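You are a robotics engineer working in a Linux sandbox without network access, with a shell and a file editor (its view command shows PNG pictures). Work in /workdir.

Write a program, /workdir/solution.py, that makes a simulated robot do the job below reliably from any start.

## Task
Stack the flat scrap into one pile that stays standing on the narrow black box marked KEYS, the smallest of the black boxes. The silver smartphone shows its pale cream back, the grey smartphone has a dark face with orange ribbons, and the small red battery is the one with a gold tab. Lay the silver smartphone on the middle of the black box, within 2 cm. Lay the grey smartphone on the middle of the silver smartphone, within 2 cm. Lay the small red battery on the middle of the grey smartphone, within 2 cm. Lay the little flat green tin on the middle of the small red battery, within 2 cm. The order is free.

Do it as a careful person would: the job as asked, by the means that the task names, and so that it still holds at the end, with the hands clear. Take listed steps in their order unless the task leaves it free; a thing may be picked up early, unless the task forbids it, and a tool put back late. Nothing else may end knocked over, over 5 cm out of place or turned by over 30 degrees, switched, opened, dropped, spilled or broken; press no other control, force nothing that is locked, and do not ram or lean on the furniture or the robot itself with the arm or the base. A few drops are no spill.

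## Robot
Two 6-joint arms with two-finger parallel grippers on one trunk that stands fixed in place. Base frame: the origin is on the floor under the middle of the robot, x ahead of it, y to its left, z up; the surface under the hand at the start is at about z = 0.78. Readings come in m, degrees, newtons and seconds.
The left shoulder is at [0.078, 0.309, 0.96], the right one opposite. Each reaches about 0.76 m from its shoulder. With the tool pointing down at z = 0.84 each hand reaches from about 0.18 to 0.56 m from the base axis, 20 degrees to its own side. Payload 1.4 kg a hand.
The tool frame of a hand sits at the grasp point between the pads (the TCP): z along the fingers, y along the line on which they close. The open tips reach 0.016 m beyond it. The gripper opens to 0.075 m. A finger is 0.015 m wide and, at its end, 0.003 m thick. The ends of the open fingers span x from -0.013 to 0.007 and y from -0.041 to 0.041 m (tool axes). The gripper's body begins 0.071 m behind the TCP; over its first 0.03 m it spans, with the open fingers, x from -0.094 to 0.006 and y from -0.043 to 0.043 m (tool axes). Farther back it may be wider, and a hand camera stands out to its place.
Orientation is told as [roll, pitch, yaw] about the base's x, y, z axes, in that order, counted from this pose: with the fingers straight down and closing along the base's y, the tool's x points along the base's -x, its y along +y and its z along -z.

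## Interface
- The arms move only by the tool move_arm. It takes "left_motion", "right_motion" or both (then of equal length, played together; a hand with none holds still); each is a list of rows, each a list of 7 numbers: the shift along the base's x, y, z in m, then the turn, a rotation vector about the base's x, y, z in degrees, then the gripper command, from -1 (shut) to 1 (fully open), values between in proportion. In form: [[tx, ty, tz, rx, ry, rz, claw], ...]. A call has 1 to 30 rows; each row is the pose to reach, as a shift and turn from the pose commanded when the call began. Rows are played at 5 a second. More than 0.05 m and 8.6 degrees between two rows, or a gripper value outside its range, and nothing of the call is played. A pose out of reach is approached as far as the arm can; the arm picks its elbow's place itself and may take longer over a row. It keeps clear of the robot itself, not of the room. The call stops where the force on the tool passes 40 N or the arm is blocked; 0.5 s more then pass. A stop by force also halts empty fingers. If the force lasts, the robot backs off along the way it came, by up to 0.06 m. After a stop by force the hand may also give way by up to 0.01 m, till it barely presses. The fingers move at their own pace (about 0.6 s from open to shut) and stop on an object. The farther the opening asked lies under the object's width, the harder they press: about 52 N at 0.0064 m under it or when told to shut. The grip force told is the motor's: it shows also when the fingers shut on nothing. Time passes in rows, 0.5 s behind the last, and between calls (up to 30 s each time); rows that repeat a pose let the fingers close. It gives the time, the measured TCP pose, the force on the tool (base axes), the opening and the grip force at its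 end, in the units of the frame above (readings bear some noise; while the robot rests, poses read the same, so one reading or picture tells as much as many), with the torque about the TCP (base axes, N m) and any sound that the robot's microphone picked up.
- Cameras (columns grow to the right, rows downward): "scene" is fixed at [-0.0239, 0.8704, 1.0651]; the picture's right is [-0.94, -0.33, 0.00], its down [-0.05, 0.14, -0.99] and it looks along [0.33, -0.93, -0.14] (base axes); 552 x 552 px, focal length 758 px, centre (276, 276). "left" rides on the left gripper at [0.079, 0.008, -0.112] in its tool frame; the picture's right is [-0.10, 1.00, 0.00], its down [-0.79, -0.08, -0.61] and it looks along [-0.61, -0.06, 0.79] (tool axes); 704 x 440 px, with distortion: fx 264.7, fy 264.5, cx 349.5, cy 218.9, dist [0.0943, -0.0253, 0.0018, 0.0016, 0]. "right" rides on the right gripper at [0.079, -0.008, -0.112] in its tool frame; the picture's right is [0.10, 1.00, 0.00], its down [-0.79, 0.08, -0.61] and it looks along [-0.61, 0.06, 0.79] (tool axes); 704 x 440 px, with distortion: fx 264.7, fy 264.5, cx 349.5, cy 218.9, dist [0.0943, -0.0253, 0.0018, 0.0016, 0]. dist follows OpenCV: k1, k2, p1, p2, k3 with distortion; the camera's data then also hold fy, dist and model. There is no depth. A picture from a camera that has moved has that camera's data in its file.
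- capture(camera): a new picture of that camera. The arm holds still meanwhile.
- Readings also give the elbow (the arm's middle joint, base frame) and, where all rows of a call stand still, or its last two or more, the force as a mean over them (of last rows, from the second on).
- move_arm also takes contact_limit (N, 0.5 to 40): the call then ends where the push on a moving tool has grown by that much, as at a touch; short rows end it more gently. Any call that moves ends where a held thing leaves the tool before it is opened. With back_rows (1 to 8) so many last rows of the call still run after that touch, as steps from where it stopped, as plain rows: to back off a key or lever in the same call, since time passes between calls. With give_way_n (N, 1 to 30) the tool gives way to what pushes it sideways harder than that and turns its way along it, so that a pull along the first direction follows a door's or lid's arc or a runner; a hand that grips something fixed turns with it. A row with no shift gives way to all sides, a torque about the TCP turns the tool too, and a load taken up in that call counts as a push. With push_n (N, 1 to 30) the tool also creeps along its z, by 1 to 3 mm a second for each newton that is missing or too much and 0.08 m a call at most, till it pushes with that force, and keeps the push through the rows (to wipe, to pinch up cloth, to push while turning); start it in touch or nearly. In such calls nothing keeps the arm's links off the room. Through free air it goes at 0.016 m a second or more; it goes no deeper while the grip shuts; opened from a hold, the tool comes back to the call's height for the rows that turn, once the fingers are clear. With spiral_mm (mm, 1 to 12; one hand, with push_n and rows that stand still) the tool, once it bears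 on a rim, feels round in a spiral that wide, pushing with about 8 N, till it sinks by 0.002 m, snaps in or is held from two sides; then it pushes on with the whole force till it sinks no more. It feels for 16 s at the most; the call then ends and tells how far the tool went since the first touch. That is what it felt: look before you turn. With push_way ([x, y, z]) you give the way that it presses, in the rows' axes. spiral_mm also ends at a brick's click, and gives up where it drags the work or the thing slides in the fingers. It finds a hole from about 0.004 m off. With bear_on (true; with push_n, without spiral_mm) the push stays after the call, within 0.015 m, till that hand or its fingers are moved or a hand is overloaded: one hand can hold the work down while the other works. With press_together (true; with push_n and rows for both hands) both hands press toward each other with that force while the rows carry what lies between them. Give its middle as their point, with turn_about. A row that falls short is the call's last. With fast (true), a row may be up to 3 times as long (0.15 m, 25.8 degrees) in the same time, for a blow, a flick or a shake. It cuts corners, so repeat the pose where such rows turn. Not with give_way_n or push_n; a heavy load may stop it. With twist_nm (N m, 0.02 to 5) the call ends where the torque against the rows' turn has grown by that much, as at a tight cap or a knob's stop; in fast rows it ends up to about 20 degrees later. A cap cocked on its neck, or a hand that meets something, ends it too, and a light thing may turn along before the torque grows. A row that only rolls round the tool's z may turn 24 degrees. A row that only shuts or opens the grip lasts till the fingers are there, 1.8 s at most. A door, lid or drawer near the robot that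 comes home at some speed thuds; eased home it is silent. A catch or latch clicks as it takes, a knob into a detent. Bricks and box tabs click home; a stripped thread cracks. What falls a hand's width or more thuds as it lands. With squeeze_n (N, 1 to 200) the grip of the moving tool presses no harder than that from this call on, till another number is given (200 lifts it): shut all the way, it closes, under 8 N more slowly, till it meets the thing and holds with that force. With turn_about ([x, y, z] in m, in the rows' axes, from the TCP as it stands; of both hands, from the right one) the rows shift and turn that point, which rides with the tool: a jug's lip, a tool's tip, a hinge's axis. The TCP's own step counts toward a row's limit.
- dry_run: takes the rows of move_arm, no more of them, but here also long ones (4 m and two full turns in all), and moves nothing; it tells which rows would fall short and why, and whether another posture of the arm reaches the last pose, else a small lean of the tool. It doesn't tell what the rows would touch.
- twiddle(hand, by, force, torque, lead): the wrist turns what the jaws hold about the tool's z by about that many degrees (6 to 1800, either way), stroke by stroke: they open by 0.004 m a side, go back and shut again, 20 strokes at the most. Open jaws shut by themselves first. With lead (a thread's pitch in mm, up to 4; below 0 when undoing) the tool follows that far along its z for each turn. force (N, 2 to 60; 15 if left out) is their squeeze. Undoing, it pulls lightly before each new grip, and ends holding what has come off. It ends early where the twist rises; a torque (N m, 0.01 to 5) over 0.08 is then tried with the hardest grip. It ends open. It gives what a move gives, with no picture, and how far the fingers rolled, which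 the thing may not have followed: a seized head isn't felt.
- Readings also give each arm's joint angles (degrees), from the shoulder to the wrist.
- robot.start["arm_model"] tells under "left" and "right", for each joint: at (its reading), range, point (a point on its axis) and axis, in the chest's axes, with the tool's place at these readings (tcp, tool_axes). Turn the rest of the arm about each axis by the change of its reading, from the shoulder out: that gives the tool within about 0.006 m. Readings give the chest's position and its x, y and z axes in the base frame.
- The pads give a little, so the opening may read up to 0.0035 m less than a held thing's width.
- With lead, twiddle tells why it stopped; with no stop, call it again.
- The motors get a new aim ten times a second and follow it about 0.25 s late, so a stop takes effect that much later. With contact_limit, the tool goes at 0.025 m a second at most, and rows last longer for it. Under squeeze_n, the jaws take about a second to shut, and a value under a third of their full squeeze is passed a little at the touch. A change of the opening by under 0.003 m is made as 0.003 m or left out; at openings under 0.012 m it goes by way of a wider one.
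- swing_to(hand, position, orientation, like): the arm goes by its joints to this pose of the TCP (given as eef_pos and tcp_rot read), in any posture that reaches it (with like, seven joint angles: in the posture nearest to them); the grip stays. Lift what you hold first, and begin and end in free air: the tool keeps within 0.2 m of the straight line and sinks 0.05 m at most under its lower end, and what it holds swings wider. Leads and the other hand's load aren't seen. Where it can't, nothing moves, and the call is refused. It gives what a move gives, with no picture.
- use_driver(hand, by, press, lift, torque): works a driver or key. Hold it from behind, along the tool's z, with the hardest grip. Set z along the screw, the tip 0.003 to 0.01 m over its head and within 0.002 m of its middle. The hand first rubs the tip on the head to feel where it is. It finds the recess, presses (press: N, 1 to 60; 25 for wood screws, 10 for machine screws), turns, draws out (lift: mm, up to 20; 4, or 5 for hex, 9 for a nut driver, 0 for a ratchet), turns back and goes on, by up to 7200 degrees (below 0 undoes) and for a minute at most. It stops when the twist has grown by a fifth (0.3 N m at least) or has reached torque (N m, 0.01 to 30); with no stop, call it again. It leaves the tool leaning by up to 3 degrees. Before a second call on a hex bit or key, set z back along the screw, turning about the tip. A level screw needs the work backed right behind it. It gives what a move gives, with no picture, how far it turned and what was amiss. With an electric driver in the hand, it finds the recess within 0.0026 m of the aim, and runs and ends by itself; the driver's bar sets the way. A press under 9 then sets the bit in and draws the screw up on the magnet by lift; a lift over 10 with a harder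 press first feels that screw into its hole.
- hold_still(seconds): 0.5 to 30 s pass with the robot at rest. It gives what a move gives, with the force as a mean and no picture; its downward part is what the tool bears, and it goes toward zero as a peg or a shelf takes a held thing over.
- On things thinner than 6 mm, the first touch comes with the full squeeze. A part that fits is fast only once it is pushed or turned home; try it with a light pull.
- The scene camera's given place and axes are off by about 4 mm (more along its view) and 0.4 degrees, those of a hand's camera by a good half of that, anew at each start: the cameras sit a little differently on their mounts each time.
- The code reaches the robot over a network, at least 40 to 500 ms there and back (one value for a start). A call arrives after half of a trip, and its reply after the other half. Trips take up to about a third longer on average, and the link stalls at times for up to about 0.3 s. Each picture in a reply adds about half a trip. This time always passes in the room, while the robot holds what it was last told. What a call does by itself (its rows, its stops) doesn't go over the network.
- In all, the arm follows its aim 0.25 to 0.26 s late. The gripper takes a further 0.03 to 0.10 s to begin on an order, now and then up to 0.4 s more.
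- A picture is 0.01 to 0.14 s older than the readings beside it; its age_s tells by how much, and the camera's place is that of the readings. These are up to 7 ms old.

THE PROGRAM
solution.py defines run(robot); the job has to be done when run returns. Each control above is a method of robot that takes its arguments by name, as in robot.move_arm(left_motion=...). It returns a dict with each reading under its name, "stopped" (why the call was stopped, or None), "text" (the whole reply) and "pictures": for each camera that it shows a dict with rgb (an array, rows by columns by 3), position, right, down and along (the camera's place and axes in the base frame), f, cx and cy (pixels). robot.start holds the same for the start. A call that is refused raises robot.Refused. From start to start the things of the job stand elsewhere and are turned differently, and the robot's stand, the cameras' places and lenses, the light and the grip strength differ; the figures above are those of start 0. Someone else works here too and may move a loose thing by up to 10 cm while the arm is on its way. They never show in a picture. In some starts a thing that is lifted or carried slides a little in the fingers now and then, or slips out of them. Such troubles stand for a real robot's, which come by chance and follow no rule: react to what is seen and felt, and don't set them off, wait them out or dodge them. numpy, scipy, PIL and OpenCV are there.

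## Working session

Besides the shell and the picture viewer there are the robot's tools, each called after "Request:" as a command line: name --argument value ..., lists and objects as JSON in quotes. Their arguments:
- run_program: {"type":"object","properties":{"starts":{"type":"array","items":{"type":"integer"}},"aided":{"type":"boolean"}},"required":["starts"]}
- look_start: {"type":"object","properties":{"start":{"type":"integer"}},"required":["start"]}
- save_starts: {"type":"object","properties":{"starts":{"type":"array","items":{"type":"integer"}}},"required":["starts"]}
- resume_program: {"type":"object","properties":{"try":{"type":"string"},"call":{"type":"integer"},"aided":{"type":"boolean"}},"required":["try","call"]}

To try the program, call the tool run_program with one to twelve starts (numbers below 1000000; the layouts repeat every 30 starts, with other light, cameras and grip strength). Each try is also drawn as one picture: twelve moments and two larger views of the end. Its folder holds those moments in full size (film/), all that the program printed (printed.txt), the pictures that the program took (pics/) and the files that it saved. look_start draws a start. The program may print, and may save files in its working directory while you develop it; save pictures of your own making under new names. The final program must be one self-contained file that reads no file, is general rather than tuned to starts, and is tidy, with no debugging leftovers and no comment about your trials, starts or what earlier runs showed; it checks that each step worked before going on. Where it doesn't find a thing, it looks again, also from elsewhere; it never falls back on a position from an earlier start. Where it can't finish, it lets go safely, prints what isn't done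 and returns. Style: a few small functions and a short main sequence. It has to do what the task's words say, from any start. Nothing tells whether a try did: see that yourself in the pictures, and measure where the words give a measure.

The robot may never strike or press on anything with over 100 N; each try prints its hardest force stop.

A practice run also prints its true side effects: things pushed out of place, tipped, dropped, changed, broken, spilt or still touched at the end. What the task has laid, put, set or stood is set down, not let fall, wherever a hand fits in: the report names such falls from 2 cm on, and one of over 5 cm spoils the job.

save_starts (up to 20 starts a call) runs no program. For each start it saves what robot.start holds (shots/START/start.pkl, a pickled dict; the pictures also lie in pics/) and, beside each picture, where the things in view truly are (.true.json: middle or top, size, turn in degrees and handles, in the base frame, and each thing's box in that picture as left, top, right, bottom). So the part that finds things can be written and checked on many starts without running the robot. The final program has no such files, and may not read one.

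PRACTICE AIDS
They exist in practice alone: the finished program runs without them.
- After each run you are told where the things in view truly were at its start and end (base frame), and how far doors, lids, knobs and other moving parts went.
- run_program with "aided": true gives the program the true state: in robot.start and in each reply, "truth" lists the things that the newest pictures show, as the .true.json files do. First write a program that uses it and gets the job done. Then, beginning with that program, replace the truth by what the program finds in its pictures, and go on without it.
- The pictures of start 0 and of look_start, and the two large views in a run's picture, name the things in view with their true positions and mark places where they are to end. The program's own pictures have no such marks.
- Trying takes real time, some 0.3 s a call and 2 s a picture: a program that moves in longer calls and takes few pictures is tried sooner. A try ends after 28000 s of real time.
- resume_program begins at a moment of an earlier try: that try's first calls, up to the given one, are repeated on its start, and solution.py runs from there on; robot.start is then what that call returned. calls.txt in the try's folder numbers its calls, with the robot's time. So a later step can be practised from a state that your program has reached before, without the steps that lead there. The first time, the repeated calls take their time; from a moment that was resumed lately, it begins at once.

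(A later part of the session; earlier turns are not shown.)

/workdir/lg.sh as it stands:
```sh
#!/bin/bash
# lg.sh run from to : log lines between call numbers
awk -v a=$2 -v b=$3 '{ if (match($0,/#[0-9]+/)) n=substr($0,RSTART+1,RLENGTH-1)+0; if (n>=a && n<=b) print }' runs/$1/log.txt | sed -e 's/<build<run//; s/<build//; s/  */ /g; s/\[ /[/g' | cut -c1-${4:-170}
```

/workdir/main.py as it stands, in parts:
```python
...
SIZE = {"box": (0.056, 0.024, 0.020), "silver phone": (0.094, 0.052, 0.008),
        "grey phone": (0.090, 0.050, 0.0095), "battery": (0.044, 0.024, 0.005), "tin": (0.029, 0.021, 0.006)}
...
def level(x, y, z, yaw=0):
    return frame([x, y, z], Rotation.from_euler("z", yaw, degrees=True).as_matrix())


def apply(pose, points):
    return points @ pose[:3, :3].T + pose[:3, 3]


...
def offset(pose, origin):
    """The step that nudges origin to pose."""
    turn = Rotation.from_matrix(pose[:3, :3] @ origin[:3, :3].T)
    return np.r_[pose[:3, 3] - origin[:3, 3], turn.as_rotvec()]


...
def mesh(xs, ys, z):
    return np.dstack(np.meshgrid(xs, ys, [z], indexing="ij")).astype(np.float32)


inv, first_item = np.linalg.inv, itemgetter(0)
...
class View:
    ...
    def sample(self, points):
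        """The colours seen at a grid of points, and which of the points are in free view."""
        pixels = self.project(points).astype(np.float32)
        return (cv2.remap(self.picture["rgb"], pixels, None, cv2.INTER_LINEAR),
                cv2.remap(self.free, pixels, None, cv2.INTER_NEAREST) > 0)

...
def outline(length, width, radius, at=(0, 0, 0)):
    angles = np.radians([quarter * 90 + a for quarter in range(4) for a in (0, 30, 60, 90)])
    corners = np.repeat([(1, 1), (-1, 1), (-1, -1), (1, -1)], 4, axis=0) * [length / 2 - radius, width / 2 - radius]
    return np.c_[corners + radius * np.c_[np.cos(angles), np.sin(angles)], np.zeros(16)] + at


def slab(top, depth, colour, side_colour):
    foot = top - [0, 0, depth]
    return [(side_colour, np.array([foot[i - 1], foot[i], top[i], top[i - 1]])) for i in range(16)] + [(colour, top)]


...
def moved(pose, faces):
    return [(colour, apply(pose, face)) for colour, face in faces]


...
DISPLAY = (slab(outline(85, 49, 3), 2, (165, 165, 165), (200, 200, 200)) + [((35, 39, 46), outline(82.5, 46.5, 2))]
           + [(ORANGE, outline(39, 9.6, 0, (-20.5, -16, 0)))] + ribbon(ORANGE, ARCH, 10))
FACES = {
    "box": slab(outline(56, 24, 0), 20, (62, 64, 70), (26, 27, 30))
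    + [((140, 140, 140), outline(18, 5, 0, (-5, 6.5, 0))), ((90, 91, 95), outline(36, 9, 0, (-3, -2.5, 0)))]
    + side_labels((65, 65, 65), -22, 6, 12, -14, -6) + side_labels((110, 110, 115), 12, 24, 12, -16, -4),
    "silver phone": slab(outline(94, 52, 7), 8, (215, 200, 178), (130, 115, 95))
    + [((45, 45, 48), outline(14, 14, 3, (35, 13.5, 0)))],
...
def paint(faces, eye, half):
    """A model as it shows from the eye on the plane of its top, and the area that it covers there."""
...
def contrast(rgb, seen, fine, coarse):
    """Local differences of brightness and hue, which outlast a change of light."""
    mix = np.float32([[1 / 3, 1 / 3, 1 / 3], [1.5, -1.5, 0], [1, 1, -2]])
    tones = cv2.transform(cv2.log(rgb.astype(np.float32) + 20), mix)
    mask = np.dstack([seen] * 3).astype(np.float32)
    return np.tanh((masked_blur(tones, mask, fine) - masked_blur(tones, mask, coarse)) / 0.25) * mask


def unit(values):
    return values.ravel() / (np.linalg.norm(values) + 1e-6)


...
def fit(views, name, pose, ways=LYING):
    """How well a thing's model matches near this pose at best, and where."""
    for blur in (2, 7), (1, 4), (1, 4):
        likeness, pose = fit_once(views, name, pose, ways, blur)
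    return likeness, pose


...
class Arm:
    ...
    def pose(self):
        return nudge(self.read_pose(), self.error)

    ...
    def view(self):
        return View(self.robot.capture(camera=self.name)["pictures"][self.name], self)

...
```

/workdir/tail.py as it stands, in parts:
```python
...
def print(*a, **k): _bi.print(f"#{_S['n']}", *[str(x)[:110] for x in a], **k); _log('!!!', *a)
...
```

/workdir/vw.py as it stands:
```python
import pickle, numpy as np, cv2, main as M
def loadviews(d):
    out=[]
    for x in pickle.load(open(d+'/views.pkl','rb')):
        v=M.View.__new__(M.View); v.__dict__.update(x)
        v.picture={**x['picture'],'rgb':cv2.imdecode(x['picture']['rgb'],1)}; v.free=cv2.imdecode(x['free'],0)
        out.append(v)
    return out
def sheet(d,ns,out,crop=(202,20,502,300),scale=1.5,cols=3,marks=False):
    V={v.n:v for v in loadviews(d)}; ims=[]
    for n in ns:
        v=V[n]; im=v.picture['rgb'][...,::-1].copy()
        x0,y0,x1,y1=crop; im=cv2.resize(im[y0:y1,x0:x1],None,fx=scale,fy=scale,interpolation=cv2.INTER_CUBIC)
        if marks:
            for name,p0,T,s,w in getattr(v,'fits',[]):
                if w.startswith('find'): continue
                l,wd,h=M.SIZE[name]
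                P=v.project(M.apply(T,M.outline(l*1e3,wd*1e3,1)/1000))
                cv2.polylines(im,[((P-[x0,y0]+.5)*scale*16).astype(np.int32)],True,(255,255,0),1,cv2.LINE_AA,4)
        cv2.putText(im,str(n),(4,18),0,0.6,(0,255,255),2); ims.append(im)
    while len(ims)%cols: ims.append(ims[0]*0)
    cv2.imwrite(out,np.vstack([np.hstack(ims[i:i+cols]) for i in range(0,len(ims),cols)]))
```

```bash
cd /workdir && ./lg.sh 018_start93 160 262 190 | grep -v 'guess' | head -150
```

```text
LOOK #160 specks 725 change[0.3 -0.3 0.9 -0.1 0. 0.1] err[-6.6 -8.2 -5.4 -1.1 3. -0.7] tipz 34.5
 #161 t270.5 r move<settle<pick n4 ask[0.3 1.1 -19.5] got[2.3 3.7 -16.1] rot[0.3 -0.5 -0.1] z18.4 F[-0.4, -1.0, 1.2] o0.0723 g0.1
 #162 t271.7 r move<settle<pick n2 ask[-2. -2.6 -3.4] got[-1.5 -2.5 -4. ] rot[-0. -0.1 -0.2] z14.4 F[0.1, 0.7, 1.8] o0.0723 g0.1
LOOK #163 specks 454 change[0.1 -0.2 0.4 -0.1 0. 0.1] err[-6.4 -8.4 -5. -1.1 3. -0.6] tipz 14.8
 #164 t273.8 r lower<straddle<pick n2 ask[-0.5 0.1 -5.9] got[-0.4 -0.5 -5.3] rot[-0.1 -0.1 -0.2] z9.5 F[0.3, 0.9, 2.2] o0.0723 g0.1
 #165 t275.0 r lower<straddle<pick n2 ask[-0.1 0.6 -3.8] got[0.4 0.6 -3.4] rot[0. -0.2 -0. ] z6.1 F[-1.0, 0.5, 1.9] o0.0723 g0.0
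 #166 t276.2 r lower<straddle<pick n2 ask[-0.5 -0. -2.4] got[-2.4 -2.1 -5. ] rot[-0.5 0.3 0.1] z1.1 F[-1.6, -2.2, 2.4] o0.0723 g0.0
 #167 t277.4 r lower<straddle<pick n2 ask[0. 0. -2.] got[-0.3 0.2 -0.9] rot[-0.1 0.1 -0. ] z0.2 F[-0.9, -1.2, 1.5] o0.0723 g0.0
 #168 t278.6 r lower<straddle<pick n2 ask[0. 0. -2.] got[-0.1 0.2 -0.1] rot[0. 0. 0.] z0.1 F[-0.5, -2.2, 3.6] o0.0723 g0.1
 #169 t279.9 r lower<straddle<pick n2 ask[0. 0. -2.] got[-0.1 0.1 -0.1] rot[0. 0. 0.] z0.0 F[-2.4, -1.8, 4.3] o0.072 g0.0
 #170 t281.1 r lower<straddle<pick n2 ask[0. 0. 4.] got[0. 0. 0.2] rot[0. 0. 0.] z0.2 F[-1.5, -1.9, 2.1] o0.0723 g0.0
CORRECT right [0. 0. -0.2] -> [1.8 -4.4 136.7]
 #171 t283.3 r set_opening<pick n6 ask[0. 0. 0.] got[0.6 0.2 -0.4] rot[0.4 0.1 -0. ] z-0.4 F[-1.5, -0.7, 2.2] o0.0494 g53.0
LOOK #172 specks 225 change[-0.1 0.2 0.4 -0. -0.1 -0. ] err[-6.5 -8.1 -4.8 -1.1 3. -0.6] tipz -0.0
 FIT pick grey phone s=0.73 own[0. 1.7 0. 0. 0. 0.5] at[325.3 -84. 789.5 136.2 0. 0. ]
CORRECT right [0.3 0.3 -0. ] -> [1.3 -4.4 136.7]
 #173 t285.4 r lift<pick n2 ask[0. 0. 4.] got[-0.3 -0.2 0.3] rot[-0.1 0.1 0. ] z0.3 F[-1.1, -0.6, -1.0] o0.0494 g53.0
 #174 t286.6 r lift<pick n2 ask[0.3 0.2 4. ] got[-2.1 -0.7 0.6] rot[-0.5 0.5 0.1] z0.9 F[4.3, 2.8, -1.8] o0.0494 g52.4
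 #175 t287.9 r lift<pick n2 ask[2.4 0.9 4. ] got[0.2 -1.6 0.5] rot[-0.7 0.7 0. ] z1.4 F[0.0, 0.0, -3.5] o0.0494 g52.7
 #176 t289.1 r lift<pick n2 ask[2.2 2.5 4. ] got[2.2 2.6 4.1] rot[0.2 0.1 -0.1] z5.5 F[0.8, 1.0, -3.5] o0.0494 g53.0
 #177 t290.3 r lift<pick n2 ask[0. -0.1 4. ] got[-0.8 -0.8 3. ] rot[-0.1 0.2 0.2] z8.5 F[-0.4, -0.7, -3.6] o0.0494 g52.9
LOOK #178 specks 316 change[-0.7 0.1 -0.8 0.1 0. 0. ] err[-6.8 -7.6 -5.6 -1. 3. -0.6] tipz 7.7
 #179 t293.3 r move<travel<carry n6 ask[0. 0. 43.6] got[2.1 1.8 43.6] rot[0.7 -0.6 -0. ] z51.2 F[-0.5, 0.2, 0.0] o0.0 g35.9 clock: 293.3
left_eef_pos: [0.2778, 0.4217, 0.9814]
left_tcp_rot: [0.1, 0.3, -0.1]
left_wrist_force: [-0.1, 0.3, -0.2]
left_ft_torque: [0.01, -0.02, -0.01]
left_opening: 0.0749
left_gripper_force: 0.3
left_joint angles: [-24.8, 3.8, 0.0, 100.4, 76.0, 90.3, -24.9]
left_elbow: [0.0941, 0.316, 1.2229]
right_eef_pos: [0.331, -0.0733, 0.8529]
right_tcp_rot: [-3.0, 1.0, 136.5]
right_wrist_force: [-0.5, 
!!! Setback: the right hand has lost its hold.
 #181 t296.8 r move<travel<survey n7 ask[0. 0. 48.8] got[-1.8 -2.7 43.1] rot[-0.7 0.7 0. ] z94.3 F[0.0, 0.4, -3.4] o0.0039 g0.1
 #182 t298.0 r move<travel<survey n2 ask[1.8 2.7 5.7] got[2.5 3.1 5.9] rot[-0.1 0.1 0.1] z100.2 F[0.2, -0.9, -2.3] o0.0039 g0.1
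 #183 t302.2 r move<travel<survey n17 ask[-22.5 15.3 36.9] got[-22.3 17.5 43.8] rot[-3.7 0.1 0.2] z144.5 F[-3.9, -4.9, -1.0] o0.0749 g0.1
 #184 t306.4 r move<travel<survey n17 ask[-22.6 13. 29.9] got[-22. 13. 23.6] rot[-4. 1.7 0.1] z168.0 F[0.7, 0.9, -1.5] o0.0749 g0.1
 #187 t311.5 r move<travel<survey n11 ask[169.3 -80. -3.8] got[167.8 -79.7 4.4] rot[0.2 -0.7 -0.5] z171.2 F[-5.9, -2.2, -2.9] o0.0749 g0.0
 #190 t316.7 r move<travel<survey n12 ask[-158.6 -110.3 11.8] got[-155.3 -110.2 8.4] rot[0. 0.1 0.1] z180.6 F[4.2, 1.3, 0.9] o0.0749 g0.1
 #193 t321.7 r move<travel<park n11 ask[-13.4 -179.8 3.5] got[-16.5 -180.5 3.8] rot[-0.3 0.2 -0.1] z184.3 F[-3.4, 2.1, -1.8] o0.0749 g0.1
 #195 t328.0 l move<travel<survey n21 ask[5.8 -381.1 -6.4] got[5.9 -379.6 -5.4] rot[-0.9 -0.2 -0.1] z175.0 F[-1.8, 3.5, -2.3] o0.0749 g0.1
 #198 t333.0 l move<travel<survey n11 ask[169.9 78.5 -11. ] got[169.4 74.7 -8.4] rot[0.2 -0. -0.1] z165.6 F[-1.4, -0.1, -0.2] o0.0749 g0.0
 #201 t338.3 l move<travel<survey n12 ask[-159.5 113.7 17.5] got[-156.7 115.7 13.4] rot[0.6 0.2 0.4] z179.9 F[-1.5, 0.3, -2.2] o0.0749 g0.1
 #204 t343.4 l move<travel<park n11 ask[-13. 177.9 4.1] got[-15.8 178.8 4.6] rot[0.2 -0. 0.1] z184.5 F[-3.2, -1.8, -2.1] o0.0749 g0.1
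SURVEY 25040 front 0.236
 FIT locate<find_all<survey grey phone s=0.66 own[1.7 5.2 1. 0.6 -0.9 12.2] at[319.2 -93.9 790.5 144. -1. 0.5]
 FIT locate<find_all<survey grey phone s=0.66 own[0.4 -0.1 0.9 0.7 -0.7 -0.2] at[319.2 -94. 790.4 144.2 -0.7 0.7]
 FIT locate<find_all<survey grey phone s=0.25 own[-0. -2.4 -4.1 -1.4 4.8 -3. ] at[372.4 35. 790.4 92.4 4.7 -1.5]
 FIT find_all<survey<run box s=0.03 own[2.1 -2.5 0. 0. 0. 3.5] at[252.6 -183.6 800. -82.8 0. 0. ]
FOUND box [255. -181.4 800. -86.3 0. 0. ]
FOUND silver phone [255.6 -181.3 808. -87.7 0. 0. ]
FOUND grey phone [319.2 -93.9 790.5 144. -1. 0.5]
FOUND battery [403.4 7.1 785. -90. 0. 0. ]
FOUND tin [404.5 -66.3 786. -179.6 0. 0. ]
PLAN grey phone right [180. 0. 0.] open 0.072 strain [-2.2 -1.4 -3.5 -1.8] [-3.7 -1.5 -1.9 -2.8] to [255.6 -181.3 817.5 -87.7 0. 0. ] cpu 0.1
 #206 t379.3 r move<travel<pick n19 ask[40.7 322.8 -110.2] got[40.7 321.4 -108.7] rot[-1.4 -0.3 0.1] z76.4 F[-4.2, -3.5, 1.3] o0.072 g0.0
LOOK #208 specks 1492 change[-0.3 -0.9 2.4 1. 0. -0.2] err[-3.8 -5.6 -2.4 0.3 3. -0.8] tipz 78.9
 #209 t383.8 r move<settle<pick n7 ask[0.3 1.9 -43. ] got[4.5 3.8 -39.7] rot[0.1 -0.6 -0.5] z39.2 F[0.1, -0.3, 1.5] o0.072 g0.1
 #210 t385.0 r move<settle<pick n2 ask[-4.2 -1.9 -3.3] got[-4.4 -2.3 -4.7] rot[-0.2 -0. -0.2] z34.6 F[2.9, 1.1, 0.9] o0.072 g0.0
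 #211 t386.3 r move<settle<pick n2 ask[0.2 0.4 1.4] got[-0.8 0.5 0.2] rot[0.1 0.2 0. ] z34.8 F[-1.6, -1.1, 1.8] o0.072 g0.1
 #212 t387.5 r move<settle<pick n2 ask[1. -0.1 1.2] got[0.1 0. 0.1] rot[0.1 0.2 0.1] z34.9 F[-0.9, -0.7, 0.2] o0.072 g0.1
LOOK #213 specks 701 change[0.2 -0.5 0.9 -0.1 0. -0. ] err[-3.7 -6.1 -1.5 0.1 3. -0.9] tipz 35.8
 FIT locate<confirm<pick grey phone s=0.70 own[-2.1 -0.7 -4.4 3.8 2.2 -0.4] at[321.2 -94.9 786. 144.5 1.2 4.3]
 FIT locate<confirm<pick grey phone s=0.70 own[-2.1 -0.7 -4.6 4.4 1.4 -0.3] at[321.2 -94.9 785.8 144.5 1.4 4.4]
 #214 t392.4 r move<settle<pick n4 ask[0.7 0.4 -19.8] got[3.5 1.8 -16.8] rot[0.3 -0.4 -0.1] z19.0 F[-0.6, 0.4, 1.8] o0.072 g0.0
 #215 t393.6 r move<settle<pick n2 ask[-2.8 -1.4 -3. ] got[-4.1 -2.2 -3.6] rot[-0.1 0.2 0. ] z15.4 F[-0.2, 1.0, 1.5] o0.072 g0.1
 #216 t394.8 r move<settle<pick n2 ask[1.3 0.8 0.6] got[-0.2 -0.1 -0.2] rot[-0.1 0.2 0.1] z15.2 F[-3.0, -2.1, 0.6] o0.072 g0.0
 #217 t395.9 r move<settle<pick n2 ask[1.5 0.9 0.8] got[0.9 0.1 -0.1] rot[-0. 0.2 -0.1] z15.1 F[-1.4, -1.3, 1.4] o0.072 g0.0
LOOK #218 specks 421 change[-0.2 0.5 0.3 -0.1 -0. 0.1] err[-3.9 -5.6 -1.2 0.1 2.9 -0.7] tipz 15.4
 FIT locate<confirm<pick grey phone s=0.71 own[-2.2 -0.7 -4. 3.1 2. -0.4] at[321.2 -94.8 786.4 144.6 1.1 3.5]
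 FIT locate<confirm<pick grey phone s=0.71 own[-2.3 -0.7 -4.1 3.7 1.1 -0.3] at[321.2 -94.8 786.3 144.6 1.1 3.7]
 #219 t400.3 r lower<straddle<pick n2 ask[0.7 0.4 -5.7] got[1.6 1.1 -3.7] rot[0. -0. -0.] z11.7 F[-0.9, -0.1, 0.2] o0.072 g0.0
 #220 t401.4 r lower<straddle<pick n2 ask[-0.9 -0.7 -4.3] got[0.7 1. -3.7] rot[0.1 -0.3 0.2] z8.0 F[-0.8, 0.2, 1.3] o0.072 g0.1
 #221 t402.6 r lower<straddle<pick n2 ask[-1.6 -1.7 -2.8] got[-0.3 -0.7 -1.8] rot[0.1 -0.5 0.1] z6.2 F[1.5, 0.9, 2.1] o0.072 g0.1
 #222 t403.9 r lower<straddle<pick n2 ask[-1.3 -1. -2.1] got[0.1 -0.6 -0.4] rot[0.1 -0.2 -0. ] z5.8 F[-3.3, -2.1, 3.7] o0.072 g0.1
 #223 t405.2 r lower<straddle<pick n2 ask[0. 0. -2.] got[0.1 0.5 -0.1] rot[0. -0.1 0. ] z5.7 F[-0.9, -1.0, 5.4] o0.072 g0.0
 #224 t406.4 r lower<straddle<pick n2 ask[0. 0. -2.] got[0.1 0. -0.2] rot[0.1 0.1 -0. ] z5.5 F[0.3, -0.5, 5.5] o0.072 g0.0
 #225 t407.6 r lower<straddle<pick n2 ask[0. 0. -2.] got[-0.1 0.1 -0.1] rot[0. 0. 0.] z5.4 F[-0.3, -1.6, 5.9] o0.072 g0.0
 #226 t408.8 r lower<straddle<pick n2 ask[0. 0. -2.] got[-0.1 0.2 -0.2] rot[0.1 -0.1 -0. ] z5.2 F[-2.0, -1.8, 8.2] o0.072 g0.0
 #227 t410.0 r lower<straddle<pick n2 ask[0. 0. 10.1] got[-0.3 -0.3 0.7] rot[-0. 0.1 -0. ] z5.9 F[0.5, 0.1, 3.3] o0.072 g0.0
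CORRECT right [0. 0. -5.9] -> [1.3 -8. 141.4]
 #228 t412.2 r set_opening<pick n6 ask[0. 0. 0.] got[1.4 1.8 0.4] rot[0.4 -0.3 -0. ] z0.4 F[1.6, 0.4, 3.5] o0.0478 g52.8
LOOK #229 specks 355 change[0.3 -0.1 0.4 0.1 -0.1 -0. ] err[-3.6 -5.7 -6.7 0.2 2.8 -0.8] tipz 0.8
 FIT pick grey phone s=0.73 own[0.4 -3.4 0. 0. 0. 2. ] at[320.8 -91.1 790.4 146.9 -1. 0.4]
CORRECT right [-0.2 -0.3 -0. ] -> [1. -8. 141.4]
 #230 t414.3 r lift<pick n2 ask[0. 0. 4.] got[-3.1 -2.4 0.4] rot[-0.6 0.8 0. ] z1.2 F[0.7, 1.0, 0.1] o0.0478 g52.8
 #231 t415.5 r lift<pick n2 ask[3.1 2.4 4. ] got[0. -0.5 0.3] rot[-0.5 0.8 -0.1] z1.5 F[-0.4, 0.1, -1.0] o0.0478 g52.3
 #232 t416.7 r lift<pick n2 ask[3.1 2.9 4. ] got[0.4 0.9 0.7] rot[-0.5 0.6 0.2] z2.2 F[-2.6, -2.6, -1.6] o0.0478 g52.5
 #233 t417.9 r lift<pick n2 ask[2.7 2. 4. ] got[2.4 1.4 3.9] rot[-0.1 -0. 0. ] z6.1 F[1.0, 0.5, -2.6] o0.0478 g53.0
 #234 t419.2 r lift<pick n2 ask[0.3 0.6 4. ] got[0.5 0.2 2.4] rot[-0.1 -0. 0. ] z8.5 F[0.2, -0.4, -3.3] o0.0478 g52.9
 #235 t420.4 r lift<pick n2 ask[-0.2 0.4 4. ] got[-0.4 0.3 4.2] rot[-0.1 -0.1 0.1] z12.7 F[-0.1, -0.4, -2.7] o0.0478 g52.7
LOOK #236 specks 473 change[-0. -0.5 -1.1 -0.1 0.1 -0.1] err[-3.8 -6.6 -7.8 0.1 3. -0.8] tipz 11.6
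 #237 t423.3 r move<travel<carry n6 ask[0. 0. 40.2] got[1. -0.1 39.9] rot[-0.1 0.1 0. ] z51.5 F[-0.6, -0.4, -3.0] o0.0478 g53.9
 #238 t427.3 r move<travel<carry n16 ask[10.9 -34.7 0.2] got[11.8 -31.9 7.7] rot[3.5 1.8 -0.5] z59.2 F[-3.3, -1.1, -0.9] o0.0478 g53.3
 #239 t431.3 r move<travel<carry n16 ask[10. -37.5 -7.3] got[10.7 -36.5 -10.4] rot[2.4 2.2 0.2] z48.4 F[2.8, 2.2, -0.1] o0.0478 g53.5
LOOK #241 specks 724 change[-3.9 5.8 -1.5 -0.1 0.2 0.2] err[-7.7 -0.8 -9.3 0. 3.2 -0.6] tipz 47.0
 #242 t434.9 r move<travel<carry n2 ask[0. 0. 6.6] got[-2.8 -2.2 3.5] rot[-0.2 0.5 0. ] z50.5 F[-0.7, 0.0, -2.7] o0.0478 g52.9
 #243 t436.9 r move<travel<carry n6 ask[-83.4 -20.4 2.8] got[-80.1 -19.1 6.8] rot[0.7 -0.1 0.4] z57.4 F[3.7, 1.8, -0.4] o0.0478 g53.1
 #245 t439.6 r move<settle<place n3 ask[-3.2 -1.3 -9.7] got[-2.2 -0.2 -6.2] rot[0.7 -0.7 0.1] z51.2 F[1.2, -0.7, 0.6] o0.0478 g52.8
 #246 t440.8 r move<settle<place n2 ask[-1. -1.1 -3.5] got[-2.7 -1.5 -5.1] rot[-0.4 0.3 0.2] z46.3 F[-0.7, -1.3, -0.3] o0.0478 g53.1
 #247 t442.0 r move<settle<place n2 ask[1.7 0.4 1.6] got[0.3 -0.4 0.1] rot[-0.4 0.3 -0.1] z46.4 F[-0.5, -1.2, -0.7] o0.0478 g53.5
 #248 t443.2 r move<settle<place n2 ask[1.4 0.8 1.5] got[0.3 -0.2 0.6] rot[-0.5 0.3 -0.1] z47.0 F[-0.8, -1.9, -2.1] o0.0478 g52.3
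LOOK #249 specks 627 change[2.2 -1. -0.1 -0.3 -0.1 0. ] err[-5.6 -1.8 -9.4 -0.3 3.1 -0.6] tipz 46.9
 FIT locate<watch_hold<place grey phone s=0.71 own[-3.5 -0.6 -5.6 3.7 3.3 0. ] at[256.6 -180.9 830.9 -87.1 2.5 3.5]
 #250 t445.7 r move<settle<place n2 ask[-1. 1.9 -6. ] got[2.8 4. -3. ] rot[0.2 -1. -0.3] z43.8 F[2.0, 0.4, 0.6] o0.0478 g52.8
 #251 t446.9 r move<settle<place n2 ask[-3.8 -2.1 -3. ] got[-2.3 -1. -1.8] rot[0.2 -0.4 0. ] z41.9 F[0.3, -0.3, -0.2] o0.0478 g53.3
 #252 t448.1 r move<settle<place n2 ask[-1.5 -1.1 -1.2] got[-0.7 -0.5 -0.5] rot[0.3 -0.2 -0.1] z41.4 F[-0.1, 0.0, -0.5] o0.0478 g52.9
LOOK #253 specks 611 change[0.2 -0.6 0.1 -0.2 -0.1 -0.1] err[-5.4 -2.3 -9.3 -0.5 3. -0.7] tipz 41.6
 FIT locate<watch_hold<place grey phone s=0.71 own[-3.6 -0.6 -5.6 4. 3.3 -0. ] at[256.7 -178.8 825.7 -87.2 3.4 4.2]
 #254 t450.6 r lower<place n2 ask[-1. 0. -5.5] got[-2.8 -1.4 -6.1] rot[-0.1 0.3 -0.1] z35.5 F[0.2, 0.3, 0.6] o0.0478 g53.3
 #255 t451.7 r lower<place n2 ask[1.8 1.4 -3.1] got[1.5 1.4 -4. ] rot[-0.1 0.2 -0. ] z31.5 F[-0.1, 1.9, 1.5] o0.0478 g52.9
 #256 t452.9 r lower<place n2 ask[0. 0. -2.] got[0.7 0.7 -1. ] rot[0.1 -0.2 -0. ] z30.5 F[-1.0, -0.1, 1.2] o0.0478 g53.3
 #257 t454.1 r lower<place n2 ask[0. 0. -2.] got[-0.3 -0.3 -1.4] rot[-0. 0.1 0. ] z29.1 F[-0.3, 0.6, 1.1] o0.0478 g53.3
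 #258 t455.3 r lower<place n2 ask[0. 0. -2.] got[0.1 0.1 -2.1] rot[0. 0. 0.1] z27.0 F[0.0, 0.3, 1.9] o0.0478 g52.6
 #259 t456.5 r lower<place n2 ask[0. 0. -2.] got[0. -0.3 -2.3] rot[-0. -0. -0.1] z24.7 F[-0.6, 0.9, 0.8] o0.0478 g52.9
 #260 t457.8 r lower<place n2 ask[0. 0. -2.] got[0.2 -0.5 -2.5] rot[-0.1 0.1 0. ] z22.2 F[1.6, 1.2, 1.5] o0.0478 g52.9
!!! Setback: the grey phone doesn't come to rest at the right height.
 #262 t460.9 r move<travel<carry n5 ask[0. 0. 28.8] got[-3.3 -3.2 22.8] rot[-0.7 0.9 0. ] z45.0 F[-0.1, 0.2, -2.3] o0.0478 g52.3
```

```bash
cd /workdir && ./lg.sh 018_start77 284 298 190; echo; ./lg.sh 018_start66 272 284 190
```

```text
 #284 t505.8 r move<travel<carry n8 ask[0. 0. 66.] got[2.5 0.8 69.1] rot[0.2 -0.4 0.1] z78.4 F[-1.3, -1.2, -1.3] o0.0199 g50.1
 #285 t510.6 r move<travel<carry n19 ask[-165.7 -2. -3.1] got[-162.6 -1.2 2.1] rot[-2.1 -1.5 0. ] z80.5 F[2.7, 1.9, -0.5] o0.0199 g50.3
LOOK #287 specks 1190 change[0.6 0.6 -0.1 -0.6 -0.1 0.1] err[1.2 -5.7 -1.7 -2.2 -0. 1.5] tipz 80.4
 guess tin s=0.75 at[379.4 -80.2 866.4 132.2 3.1 0.6]
 guess battery s=0.77 at[360.5 -65.8 822.5 -153.2 0. 0. ]
 #288 t515.2 r move<travel<carry n3 ask[-18.5 13.8 -4.5] got[-19.4 12.4 -4. ] rot[-0.5 -0.2 -0.1] z76.4 F[0.6, -1.4, -0.6] o0.0199 g49.9
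 #290 t518.4 r move<settle<place n3 ask[0.7 1.5 -13.8] got[2.2 3.2 -6.5] rot[0.8 -0.8 -0.2] z70.0 F[0.5, 0.4, 1.7] o0.0199 g49.7
 #291 t519.7 r move<settle<place n2 ask[-1.5 -1.7 -7.3] got[-1.3 -0.6 -6.8] rot[0.2 -0.1 0.1] z63.2 F[-0.5, -0.2, 0.8] o0.0199 g49.6
LOOK #292 specks 1140 change[-0.3 -0.3 0.4 -0. -0.3 0.1] err[0.9 -6. -1.3 -2.2 -0.3 1.6] tipz 63.7
 guess tin s=0.67 at[360.5 -65. 849.4 129.9 0.1 -0.5]
 FIT locate<watch_hold<place tin s=0.67 own[-2.6 -0.2 -2.1 1.3 2. -1.1] at[362.4 -66.9 847.3 128.8 2.1 0.8]
 #293 t522.6 r move<settle<place n3 ask[-0. -0.9 -7.9] got[-0.3 -0.6 -8.4] rot[-0.1 -0. -0.3] z55.3 F[-0.2, 0.1, 1.2] o0.0199 g50.0
LOOK #294 specks 1127 change[-0.3 0.1 -0. 0. 0. 0.1] err[0.6 -5.9 -1.3 -2.1 -0.3 1.7] tipz 55.3
 guess tin s=0.62 at[359.8 -65.3 841. 123.1 0.1 0. ]
 FIT locate<watch_hold<place tin s=0.62 own[8.7 2. 6.9 8.1 -2.6 -4.8] at[353.4 -59.1 847.9 118.2 -2.2 8.3]
 #295 t522.6 r lower<place n2 ask[0.4 -0.9 -5. ] got[0. 0. 0.] rot[-0.1 -0. -8.7] z55.3 F[-0.2, 0.1, 1.2] o0.0199 g50.0
!!! Setback: a move was refused: row 1 steps farther than a row can; nothing moved.
 #297 t528.0 r move<travel<carry n4 ask[0. 0. 20.2] got[-3.7 -3.4 8.7] rot[-1.1 1.2 0. ] z63.8 F[0.6, 0.0, -2.0] o0.0199 g49.6
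 #298 t529.5 r move<travel<carry n3 ask[3.7 3.4 11.5] got[3.2 2.8 12.8] rot[-0.1 0.3 0.3] z76.6 F[-1.0, -0.7, -2.9] o0.0199 g49.5

 #272 t364.2 r lift<let_go<place n2 ask[-0.1 0.3 1.2] got[0.1 0. 0.1] rot[0. 0. 0.] z43.5 F[-2.2, -1.5, 0.5] o0.02 g52.4
 #273 t365.2 r lift<let_go<place n2 ask[-0.2 0.3 1.2] got[-0.7 -0.1 0.2] rot[-0.1 0.1 0.1] z43.7 F[-1.8, -1.7, -0.2] o0.02 g51.8
 #274 t366.2 r lift<let_go<place n2 ask[0.5 0.4 1.2] got[-1. -0.6 1. ] rot[-0.3 0.4 0. ] z44.7 F[-2.7, -1.7, -0.8] o0.02 g52.0
 #275 t368.2 r set_opening<let_go<place n6 ask[0. 0. 0.] got[0.3 -0.3 0. ] rot[0. 0. 0.] z44.7 F[-3.0, -2.2, 0.1] o0.0341 g0.1
 #276 t369.2 r lift<let_go<place n2 ask[0. 0. 4.] got[-1. -0.1 1. ] rot[-0.2 0.3 -0. ] z45.7 F[-2.7, -1.5, -0.2] o0.0341 g0.0
 #277 t370.1 r lift<let_go<place n2 ask[1. 0.1 4. ] got[1.3 0.4 4. ] rot[-0.2 0.2 -0. ] z49.7 F[-1.2, -1.7, -1.2] o0.0341 g0.0
 #278 t371.1 r lift<let_go<place n2 ask[-0.3 -0.3 4. ] got[-1.1 -0.4 0.4] rot[-0.3 0.4 0. ] z50.1 F[1.7, 0.3, -1.9] o0.0341 g0.0
 #279 t372.1 r lift<let_go<place n2 ask[0.8 0.1 4. ] got[1.3 0.6 6. ] rot[0.2 -0.3 0. ] z56.1 F[4.8, 3.4, -0.1] o0.0341 g0.0
 #280 t373.7 r move<travel<let_go n5 ask[0. 0. 30.] got[-1.6 -0.5 26.7] rot[-0.2 0.3 -0. ] z82.8 F[-0.1, -1.2, -1.5] o0.0341 g0.1
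LOOK #282 specks 1293 change[0.7 -0.9 -0.6 -0. 0. -0. ] err[-0.9 -0.7 -1.1 -2.2 1.2 3.4] tipz 82.3
 guess tin s=0.70 at[397.1 -71.1 828.5 2.6 0. 0. ]
!!! Setback: the tin has not stayed where it was laid.
 #283 t376.8 r move<travel<survey n3 ask[0. 0. 17.7] got[-0.3 -0.1 16.5] rot[-0.1 0.1 -0. ] z98.8 F[-0.2, -0.7, -2.0] o0.0341 g0.1
 #284 t379.2 r move<travel<survey n9 ask[-113.7 21.8 74.3] got[-109.4 21.2 78.1] rot[-0.4 -0.9 -0.3] z177.7 F[3.2, 2.0, -0.2] o0.075 g0.2
```

```bash
cd /workdir && export OMP_NUM_THREADS=1 OPENBLAS_NUM_THREADS=1 && python - <<'E'
import vw
V=vw.loadviews('runs/018_start93'); print([(v.n,v.arm[0]) for v in V if 150<v.n<560])
vw.sheet('runs/018_start93',[163,208,213,218,229,236],'v1.png',crop=(222,20,482,260),scale=1.7)
E
```

```text
[(151, 'r'), (155, 'r'), (160, 'r'), (163, 'r'), (172, 'r'), (178, 'r'), (186, 'r'), (189, 'r'), (192, 'r'), (197, 'l'), (200, 'l'), (203, 'l'), (208, 'r'), (213, 'r'), (218, 'r'), (229, 'r'), (236, 'r'), (241, 'r'), (249, 'r'), (253, 'r'), (267, 'r'), (299, 'r'), (302, 'r'), (305, 'r'), (310, 'l'), (313, 'l'), (316, 'l'), (321, 'r'), (324, 'r'), (327, 'r'), (337, 'r'), (352, 'r'), (355, 'r'), (358, 'r'), (363, 'l'), (366, 'l'), (369, 'l'), (375, 'r'), (380, 'r'), (383, 'r'), (394, 'r'), (401, 'r'), (405, 'r'), (410, 'r'), (412, 'r'), (426, 'r'), (465, 'r'), (468, 'r'), (471, 'r'), (476, 'l'), (479, 'l'), (482, 'l'), (487, 'r'), (490, 'r'), (492, 'r'), (505, 'r'), (508, 'r'), (511, 'r'), (516, 'l'), (519, 'l'), (522, 'l'), (527, 'r'), (532, 'r'), (537, 'r'), (552, 'r'), (555, 'r'), (558, 'r')]
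```

View /workdir/v1.png

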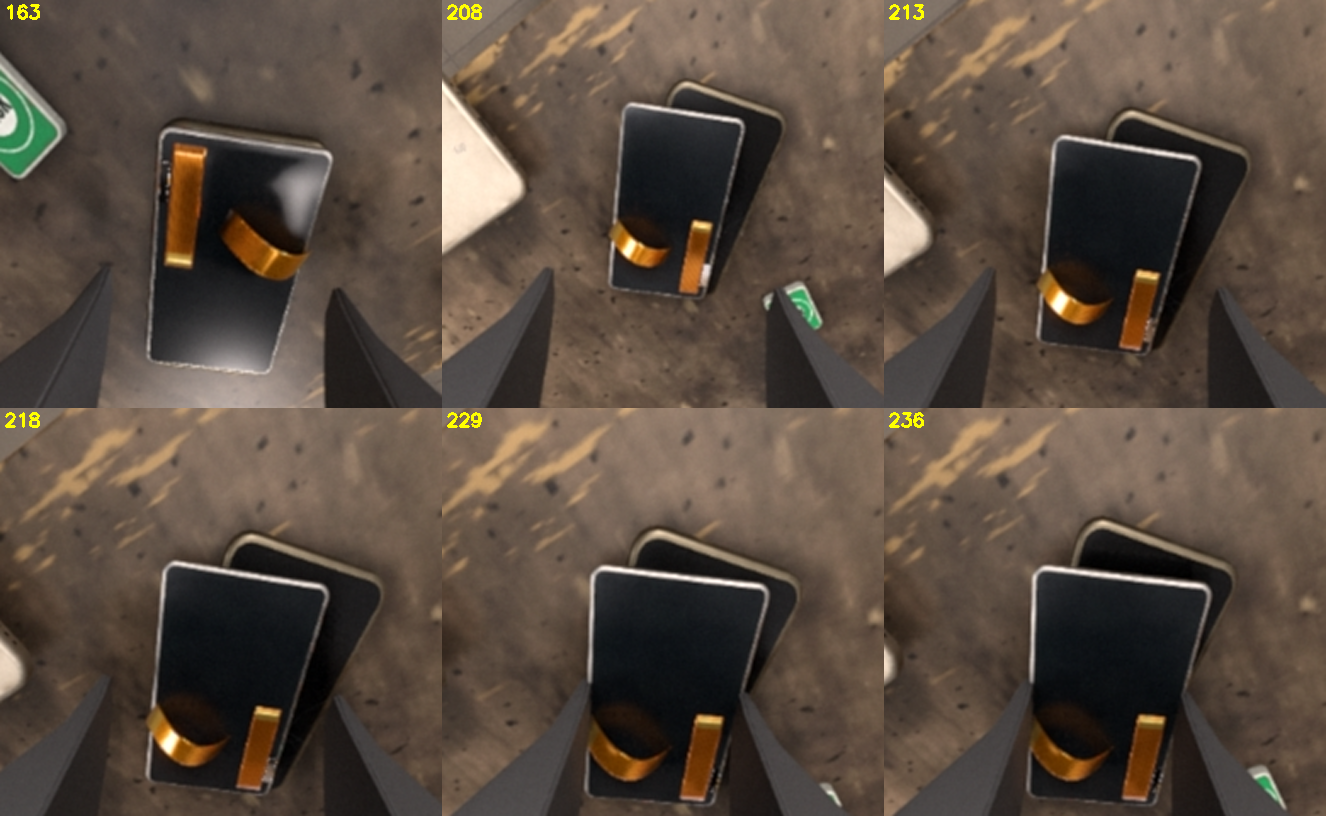

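```bash
cd /workdir && export OMP_NUM_THREADS=1 OPENBLAS_NUM_THREADS=1 && cat > seat.py <<'E'
import sys,glob,time,itertools,numpy as np,cv2,main as M,vw
from main import *
from scipy.optimize import minimize
from multiprocessing import Pool
np.set_printoptions(precision=1,suppress=True,linewidth=200)
BODY=(slab(outline(90, 50, 6, (0, 0, -2.5)), 7, (150, 141, 123), (65, 58, 49))+[((35, 35, 35), outline(87, 47, 5, (0, 0, -2.5)))])
SEAT=level(-0.0025,0,0,-3)
M.SIZE['display']=(0.085,0.049,0.002); M.FACES['display']=DISPLAY
def reseat(view,pose):
    s,display=fit([view],'display',pose@SEAT)
    half=np.array([72,52])
    grid = mesh(np.arange(-half[0], half[0] + 1), np.arange(-half[1], half[1] + 1), 0) / 1000
    rgb,seen=view.sample(apply(display,grid)); eye=apply(inv(display),view.pose[:3,3])*1000
    shown=unit(contrast(rgb,seen,1.5,6))
    def like(p):
        return shown@unit(contrast(paint(moved(level(p[0],p[1],0,p[2]),BODY)+DISPLAY,eye,half)[0],seen,1.5,6))
    base=like((2.5,0,3))
    best=np.array(max(itertools.product(range(-15,16,5),range(-15,16,5),range(-21,22,7)),key=like),float)
    r=minimize(lambda p:-like(p),best,method='Nelder-Mead',options=dict(initial_simplex=best+3*np.eye(4,3),xatol=0.3,fatol=1))
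    return s,base,-r.fun,r.x,offset(inv(pose@SEAT)@display,np.eye(4))[[0,1,5]]*[1e3,1e3,57.3]
def one(d):
    out=[]
    for v in vw.loadviews(d):
        f=[x for x in getattr(v,'fits',[]) if x[0]=='grey phone' and 'find' not in x[4] and x[3]>0.5]
        if not f: continue
        if 'start93' in d and v.n>240: break
        x=f[0]; t=time.time()
        s,b,l,p,o=reseat(v,x[2])
        out.append(f"{d[5:]} {v.n} {x[4][-18:]} comp {x[3]:.2f} disp {s:.2f} {o} base {b:.2f} gain {l-b:.3f} rel {(l-b)/b:.2f} {p} {time.time()-t:.1f}s")
    return out
if __name__=='__main__':
    with Pool(2) as p:
        for o in p.imap(one,sys.argv[1:]): print(*o,sep='\n',flush=True)
E
timeout 550 python seat.py runs/018_start93 runs/018_start80 runs/018_start71 runs/014_start38 runs/014_start45
```

```text
018_start93 43 pick<build<run comp 0.70 disp 0.72 [ 0.6  0.  -0. ] base 0.73 gain 0.014 rel 0.02 [ 1.1 -1.4  1.2] 1.0s
018_start93 172 pick<build<run comp 0.73 disp 0.74 [ 0.1 -0.  -0.1] base 0.71 gain 0.026 rel 0.04 [6.5 3.7 0.5] 1.0s
018_start93 213 ocate<confirm<pick comp 0.70 disp 0.69 [-0.5 -0.   0.1] base 0.66 gain 0.137 rel 0.21 [  4.4 -13.7  -7.4] 1.1s
018_start93 218 ocate<confirm<pick comp 0.71 disp 0.71 [-0.5  0.1  0.1] base 0.69 gain 0.123 rel 0.18 [  4.6 -13.3  -8.1] 1.1s
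018_start93 229 pick<build<run comp 0.73 disp 0.70 [-0.2  0.1  0.1] base 0.75 gain 0.056 rel 0.08 [ 3.4 -3.7 -9.9] 1.1s
018_start80 143 pick<build<run comp 0.79 disp 0.76 [-0.1  0.1 -0. ] base 0.78 gain 0.002 rel 0.00 [ 2.2 -0.5  0.8] 1.1s
018_start80 191 pick<build<run comp 0.85 disp 0.85 [ 0.1 -0.   0.1] base 0.85 gain 0.007 rel 0.01 [ 0.  -2.  -0.1] 1.0s
018_start80 266 locate<confirm<aim comp 0.63 disp 0.69 [-0.  -0.1 -0.4] base 0.64 gain 0.023 rel 0.04 [7.4 0.3 2. ] 1.1s
018_start71 111 pick<build<run comp 0.74 disp 0.72 [ 0.2  0.  -0. ] base 0.74 gain 0.008 rel 0.01 [ 1.2 -1.3  1.3] 1.1s
018_start71 122 ate<watch_hold<aim comp 0.68 disp 0.66 [-0.2  0.2  0.4] base 0.65 gain 0.003 rel 0.00 [2.3 0.1 0.5] 1.1s
018_start71 126 e<watch_hold<place comp 0.54 disp 0.53 [-0.2  0.1  0.3] base 0.50 gain 0.004 rel 0.01 [ 0.1 -3.1  8.4] 1.0s
018_start71 128 e<watch_hold<place comp 0.54 disp 0.54 [-0.2  0.1  0.2] base 0.50 gain 0.006 rel 0.01 [ 0.1 -3.4  7.6] 1.0s
014_start38 151 ocate<confirm<pick comp 0.80 disp 0.79 [-0.3  0.1  0.1] base 0.81 gain 0.003 rel 0.00 [ 1.3 -0.6  1.8] 1.0s
014_start38 154 ocate<confirm<pick comp 0.81 disp 0.79 [-0.1  0.  -0.1] base 0.80 gain 0.003 rel 0.00 [ 1.3 -0.2  1.8] 1.0s
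014_start38 156 ocate<confirm<pick comp 0.79 disp 0.78 [-0.2  0.1 -0. ] base 0.78 gain 0.003 rel 0.00 [ 1.6 -0.5  1.6] 1.1s
014_start38 166 pick<build<run comp 0.78 disp 0.78 [-0.2  0.  -0.1] base 0.78 gain 0.006 rel 0.01 [ 1.2 -0.9  0.9] 1.2s
014_start38 201 ocate<confirm<pick comp 0.76 disp 0.76 [-0.5  0.   0.1] base 0.77 gain 0.049 rel 0.06 [ 4.3 -4.5  7.4] 1.2s
014_start38 206 ocate<confirm<pick comp 0.77 disp 0.77 [-0.3  0.   0.1] base 0.76 gain 0.051 rel 0.07 [ 3.2 -4.6  7.5] 1.2s
014_start38 209 ocate<confirm<pick comp 0.75 disp 0.74 [-0.4 -0.   0. ] base 0.74 gain 0.059 rel 0.08 [ 3.5 -4.6  7.4] 1.2s
014_start38 220 pick<build<run comp 0.80 disp 0.78 [-0.5  0.  -0.1] base 0.79 gain 0.005 rel 0.01 [3.9 0.5 3.8] 1.2s
014_start38 229 ate<watch_hold<aim comp 0.76 disp 0.74 [-0.5 -0.  -0.1] base 0.65 gain 0.010 rel 0.01 [4.5 1.1 1.4] 1.2s
014_start38 233 e<watch_hold<place comp 0.80 disp 0.80 [-0.5  0.  -0.1] base 0.81 gain 0.019 rel 0.02 [5.  0.9 1.2] 1.2s
014_start38 238 e<watch_hold<place comp 0.80 disp 0.80 [-0.5  0.  -0. ] base 0.81 gain 0.015 rel 0.02 [4.9 0.7 1.4] 1.2s
014_start38 258 cate<confirm<place comp 0.81 disp 0.81 [-0.4  0.   0.1] base 0.82 gain 0.008 rel 0.01 [3.8 0.  2.3] 1.3s
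014_start38 290 locate<confirm<aim comp 0.71 disp 0.76 [-0.8  0.  -0.1] base 0.69 gain 0.027 rel 0.04 [5.7 1.2 1.1] 1.3s
014_start45 95 ocate<confirm<pick comp 0.72 disp 0.70 [0.1 0.1 0.2] base 0.68 gain 0.018 rel 0.03 [  9.5  -3.9 -19.8] 1.1s
014_start45 98 ocate<confirm<pick comp 0.79 disp 0.77 [0.2 0.1 0.1] base 0.77 gain 0.005 rel 0.01 [ 1.5 -0.5  2.2] 1.2s
014_start45 101 ocate<confirm<pick comp 0.77 disp 0.75 [0.2 0.1 0. ] base 0.75 gain 0.005 rel 0.01 [ 1.3 -0.8  0.9] 1.2s
014_start45 111 pick<build<run comp 0.72 disp 0.74 [ 0.3  0.  -0. ] base 0.74 gain 0.015 rel 0.02 [ 1.1 -2.   2.2] 1.2s
014_start45 145 ocate<confirm<pick comp 0.72 disp 0.71 [0.2 0.1 0.2] base 0.70 gain 0.013 rel 0.02 [ 0.6 -4.8 -9.4] 1.2s
014_start45 148 ocate<confirm<pick comp 0.78 disp 0.77 [0.2 0.1 0.3] base 0.76 gain 0.010 rel 0.01 [ 1.3 -0.1  1. ] 1.2s
014_start45 151 ocate<confirm<pick comp 0.75 disp 0.76 [0.2 0.1 0.2] base 0.74 gain 0.010 rel 0.01 [ 1.2 -0.3  0.9] 1.2s
014_start45 161 pick<build<run comp 0.74 disp 0.73 [ 0.2  0.1 -0.1] base 0.74 gain 0.008 rel 0.01 [ 1.2 -0.5  0.9] 1.2s
014_start45 194 ocate<confirm<pick comp 0.77 disp 0.80 [ 0.   0.  -0.1] base 0.77 gain 0.024 rel 0.03 [-0.2  0.3 -0.7] 1.2s
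014_start45 198 ocate<confirm<pick comp 0.79 disp 0.81 [0.1 0.  0.1] base 0.78 gain 0.021 rel 0.03 [ 0.4 -0.6 -0.4] 1.2s
014_start45 201 ocate<confirm<pick comp 0.78 disp 0.80 [0.1 0.  0.2] base 0.77 gain 0.022 rel 0.03 [ 0.6 -0.3 -0.5] 1.2s
014_start45 211 pick<build<run comp 0.75 disp 0.79 [0.1 0.1 0. ] base 0.77 gain 0.033 rel 0.04 [-0.4 -0.5  1. ] 1.1s
014_start45 220 ate<watch_hold<aim comp 0.74 disp 0.78 [0.1 0.1 0. ] base 0.71 gain 0.027 rel 0.04 [0.2 0.6 0.3] 1.1s
014_start45 224 e<watch_hold<place comp 0.75 disp 0.80 [ 0.1  0.1 -0.1] base 0.73 gain 0.027 rel 0.04 [-3.8  0.  -0.8] 1.1s
014_start45 227 e<watch_hold<place comp 0.74 disp 0.80 [0.1 0.1 0. ] base 0.74 gain 0.029 rel 0.04 [-4.2  1.2 -0.8] 1.1s
014_start45 249 cate<confirm<place comp 0.78 disp 0.83 [-0.1 -0.  -0.1] base 0.79 gain 0.020 rel 0.03 [-2.7  0.7  0.3] 1.2s
014_start45 279 locate<confirm<aim comp 0.77 disp 0.78 [ 0.2 -0.   0.2] base 0.64 gain 0.027 rel 0.04 [0.  2.  1.4] 1.1s
```

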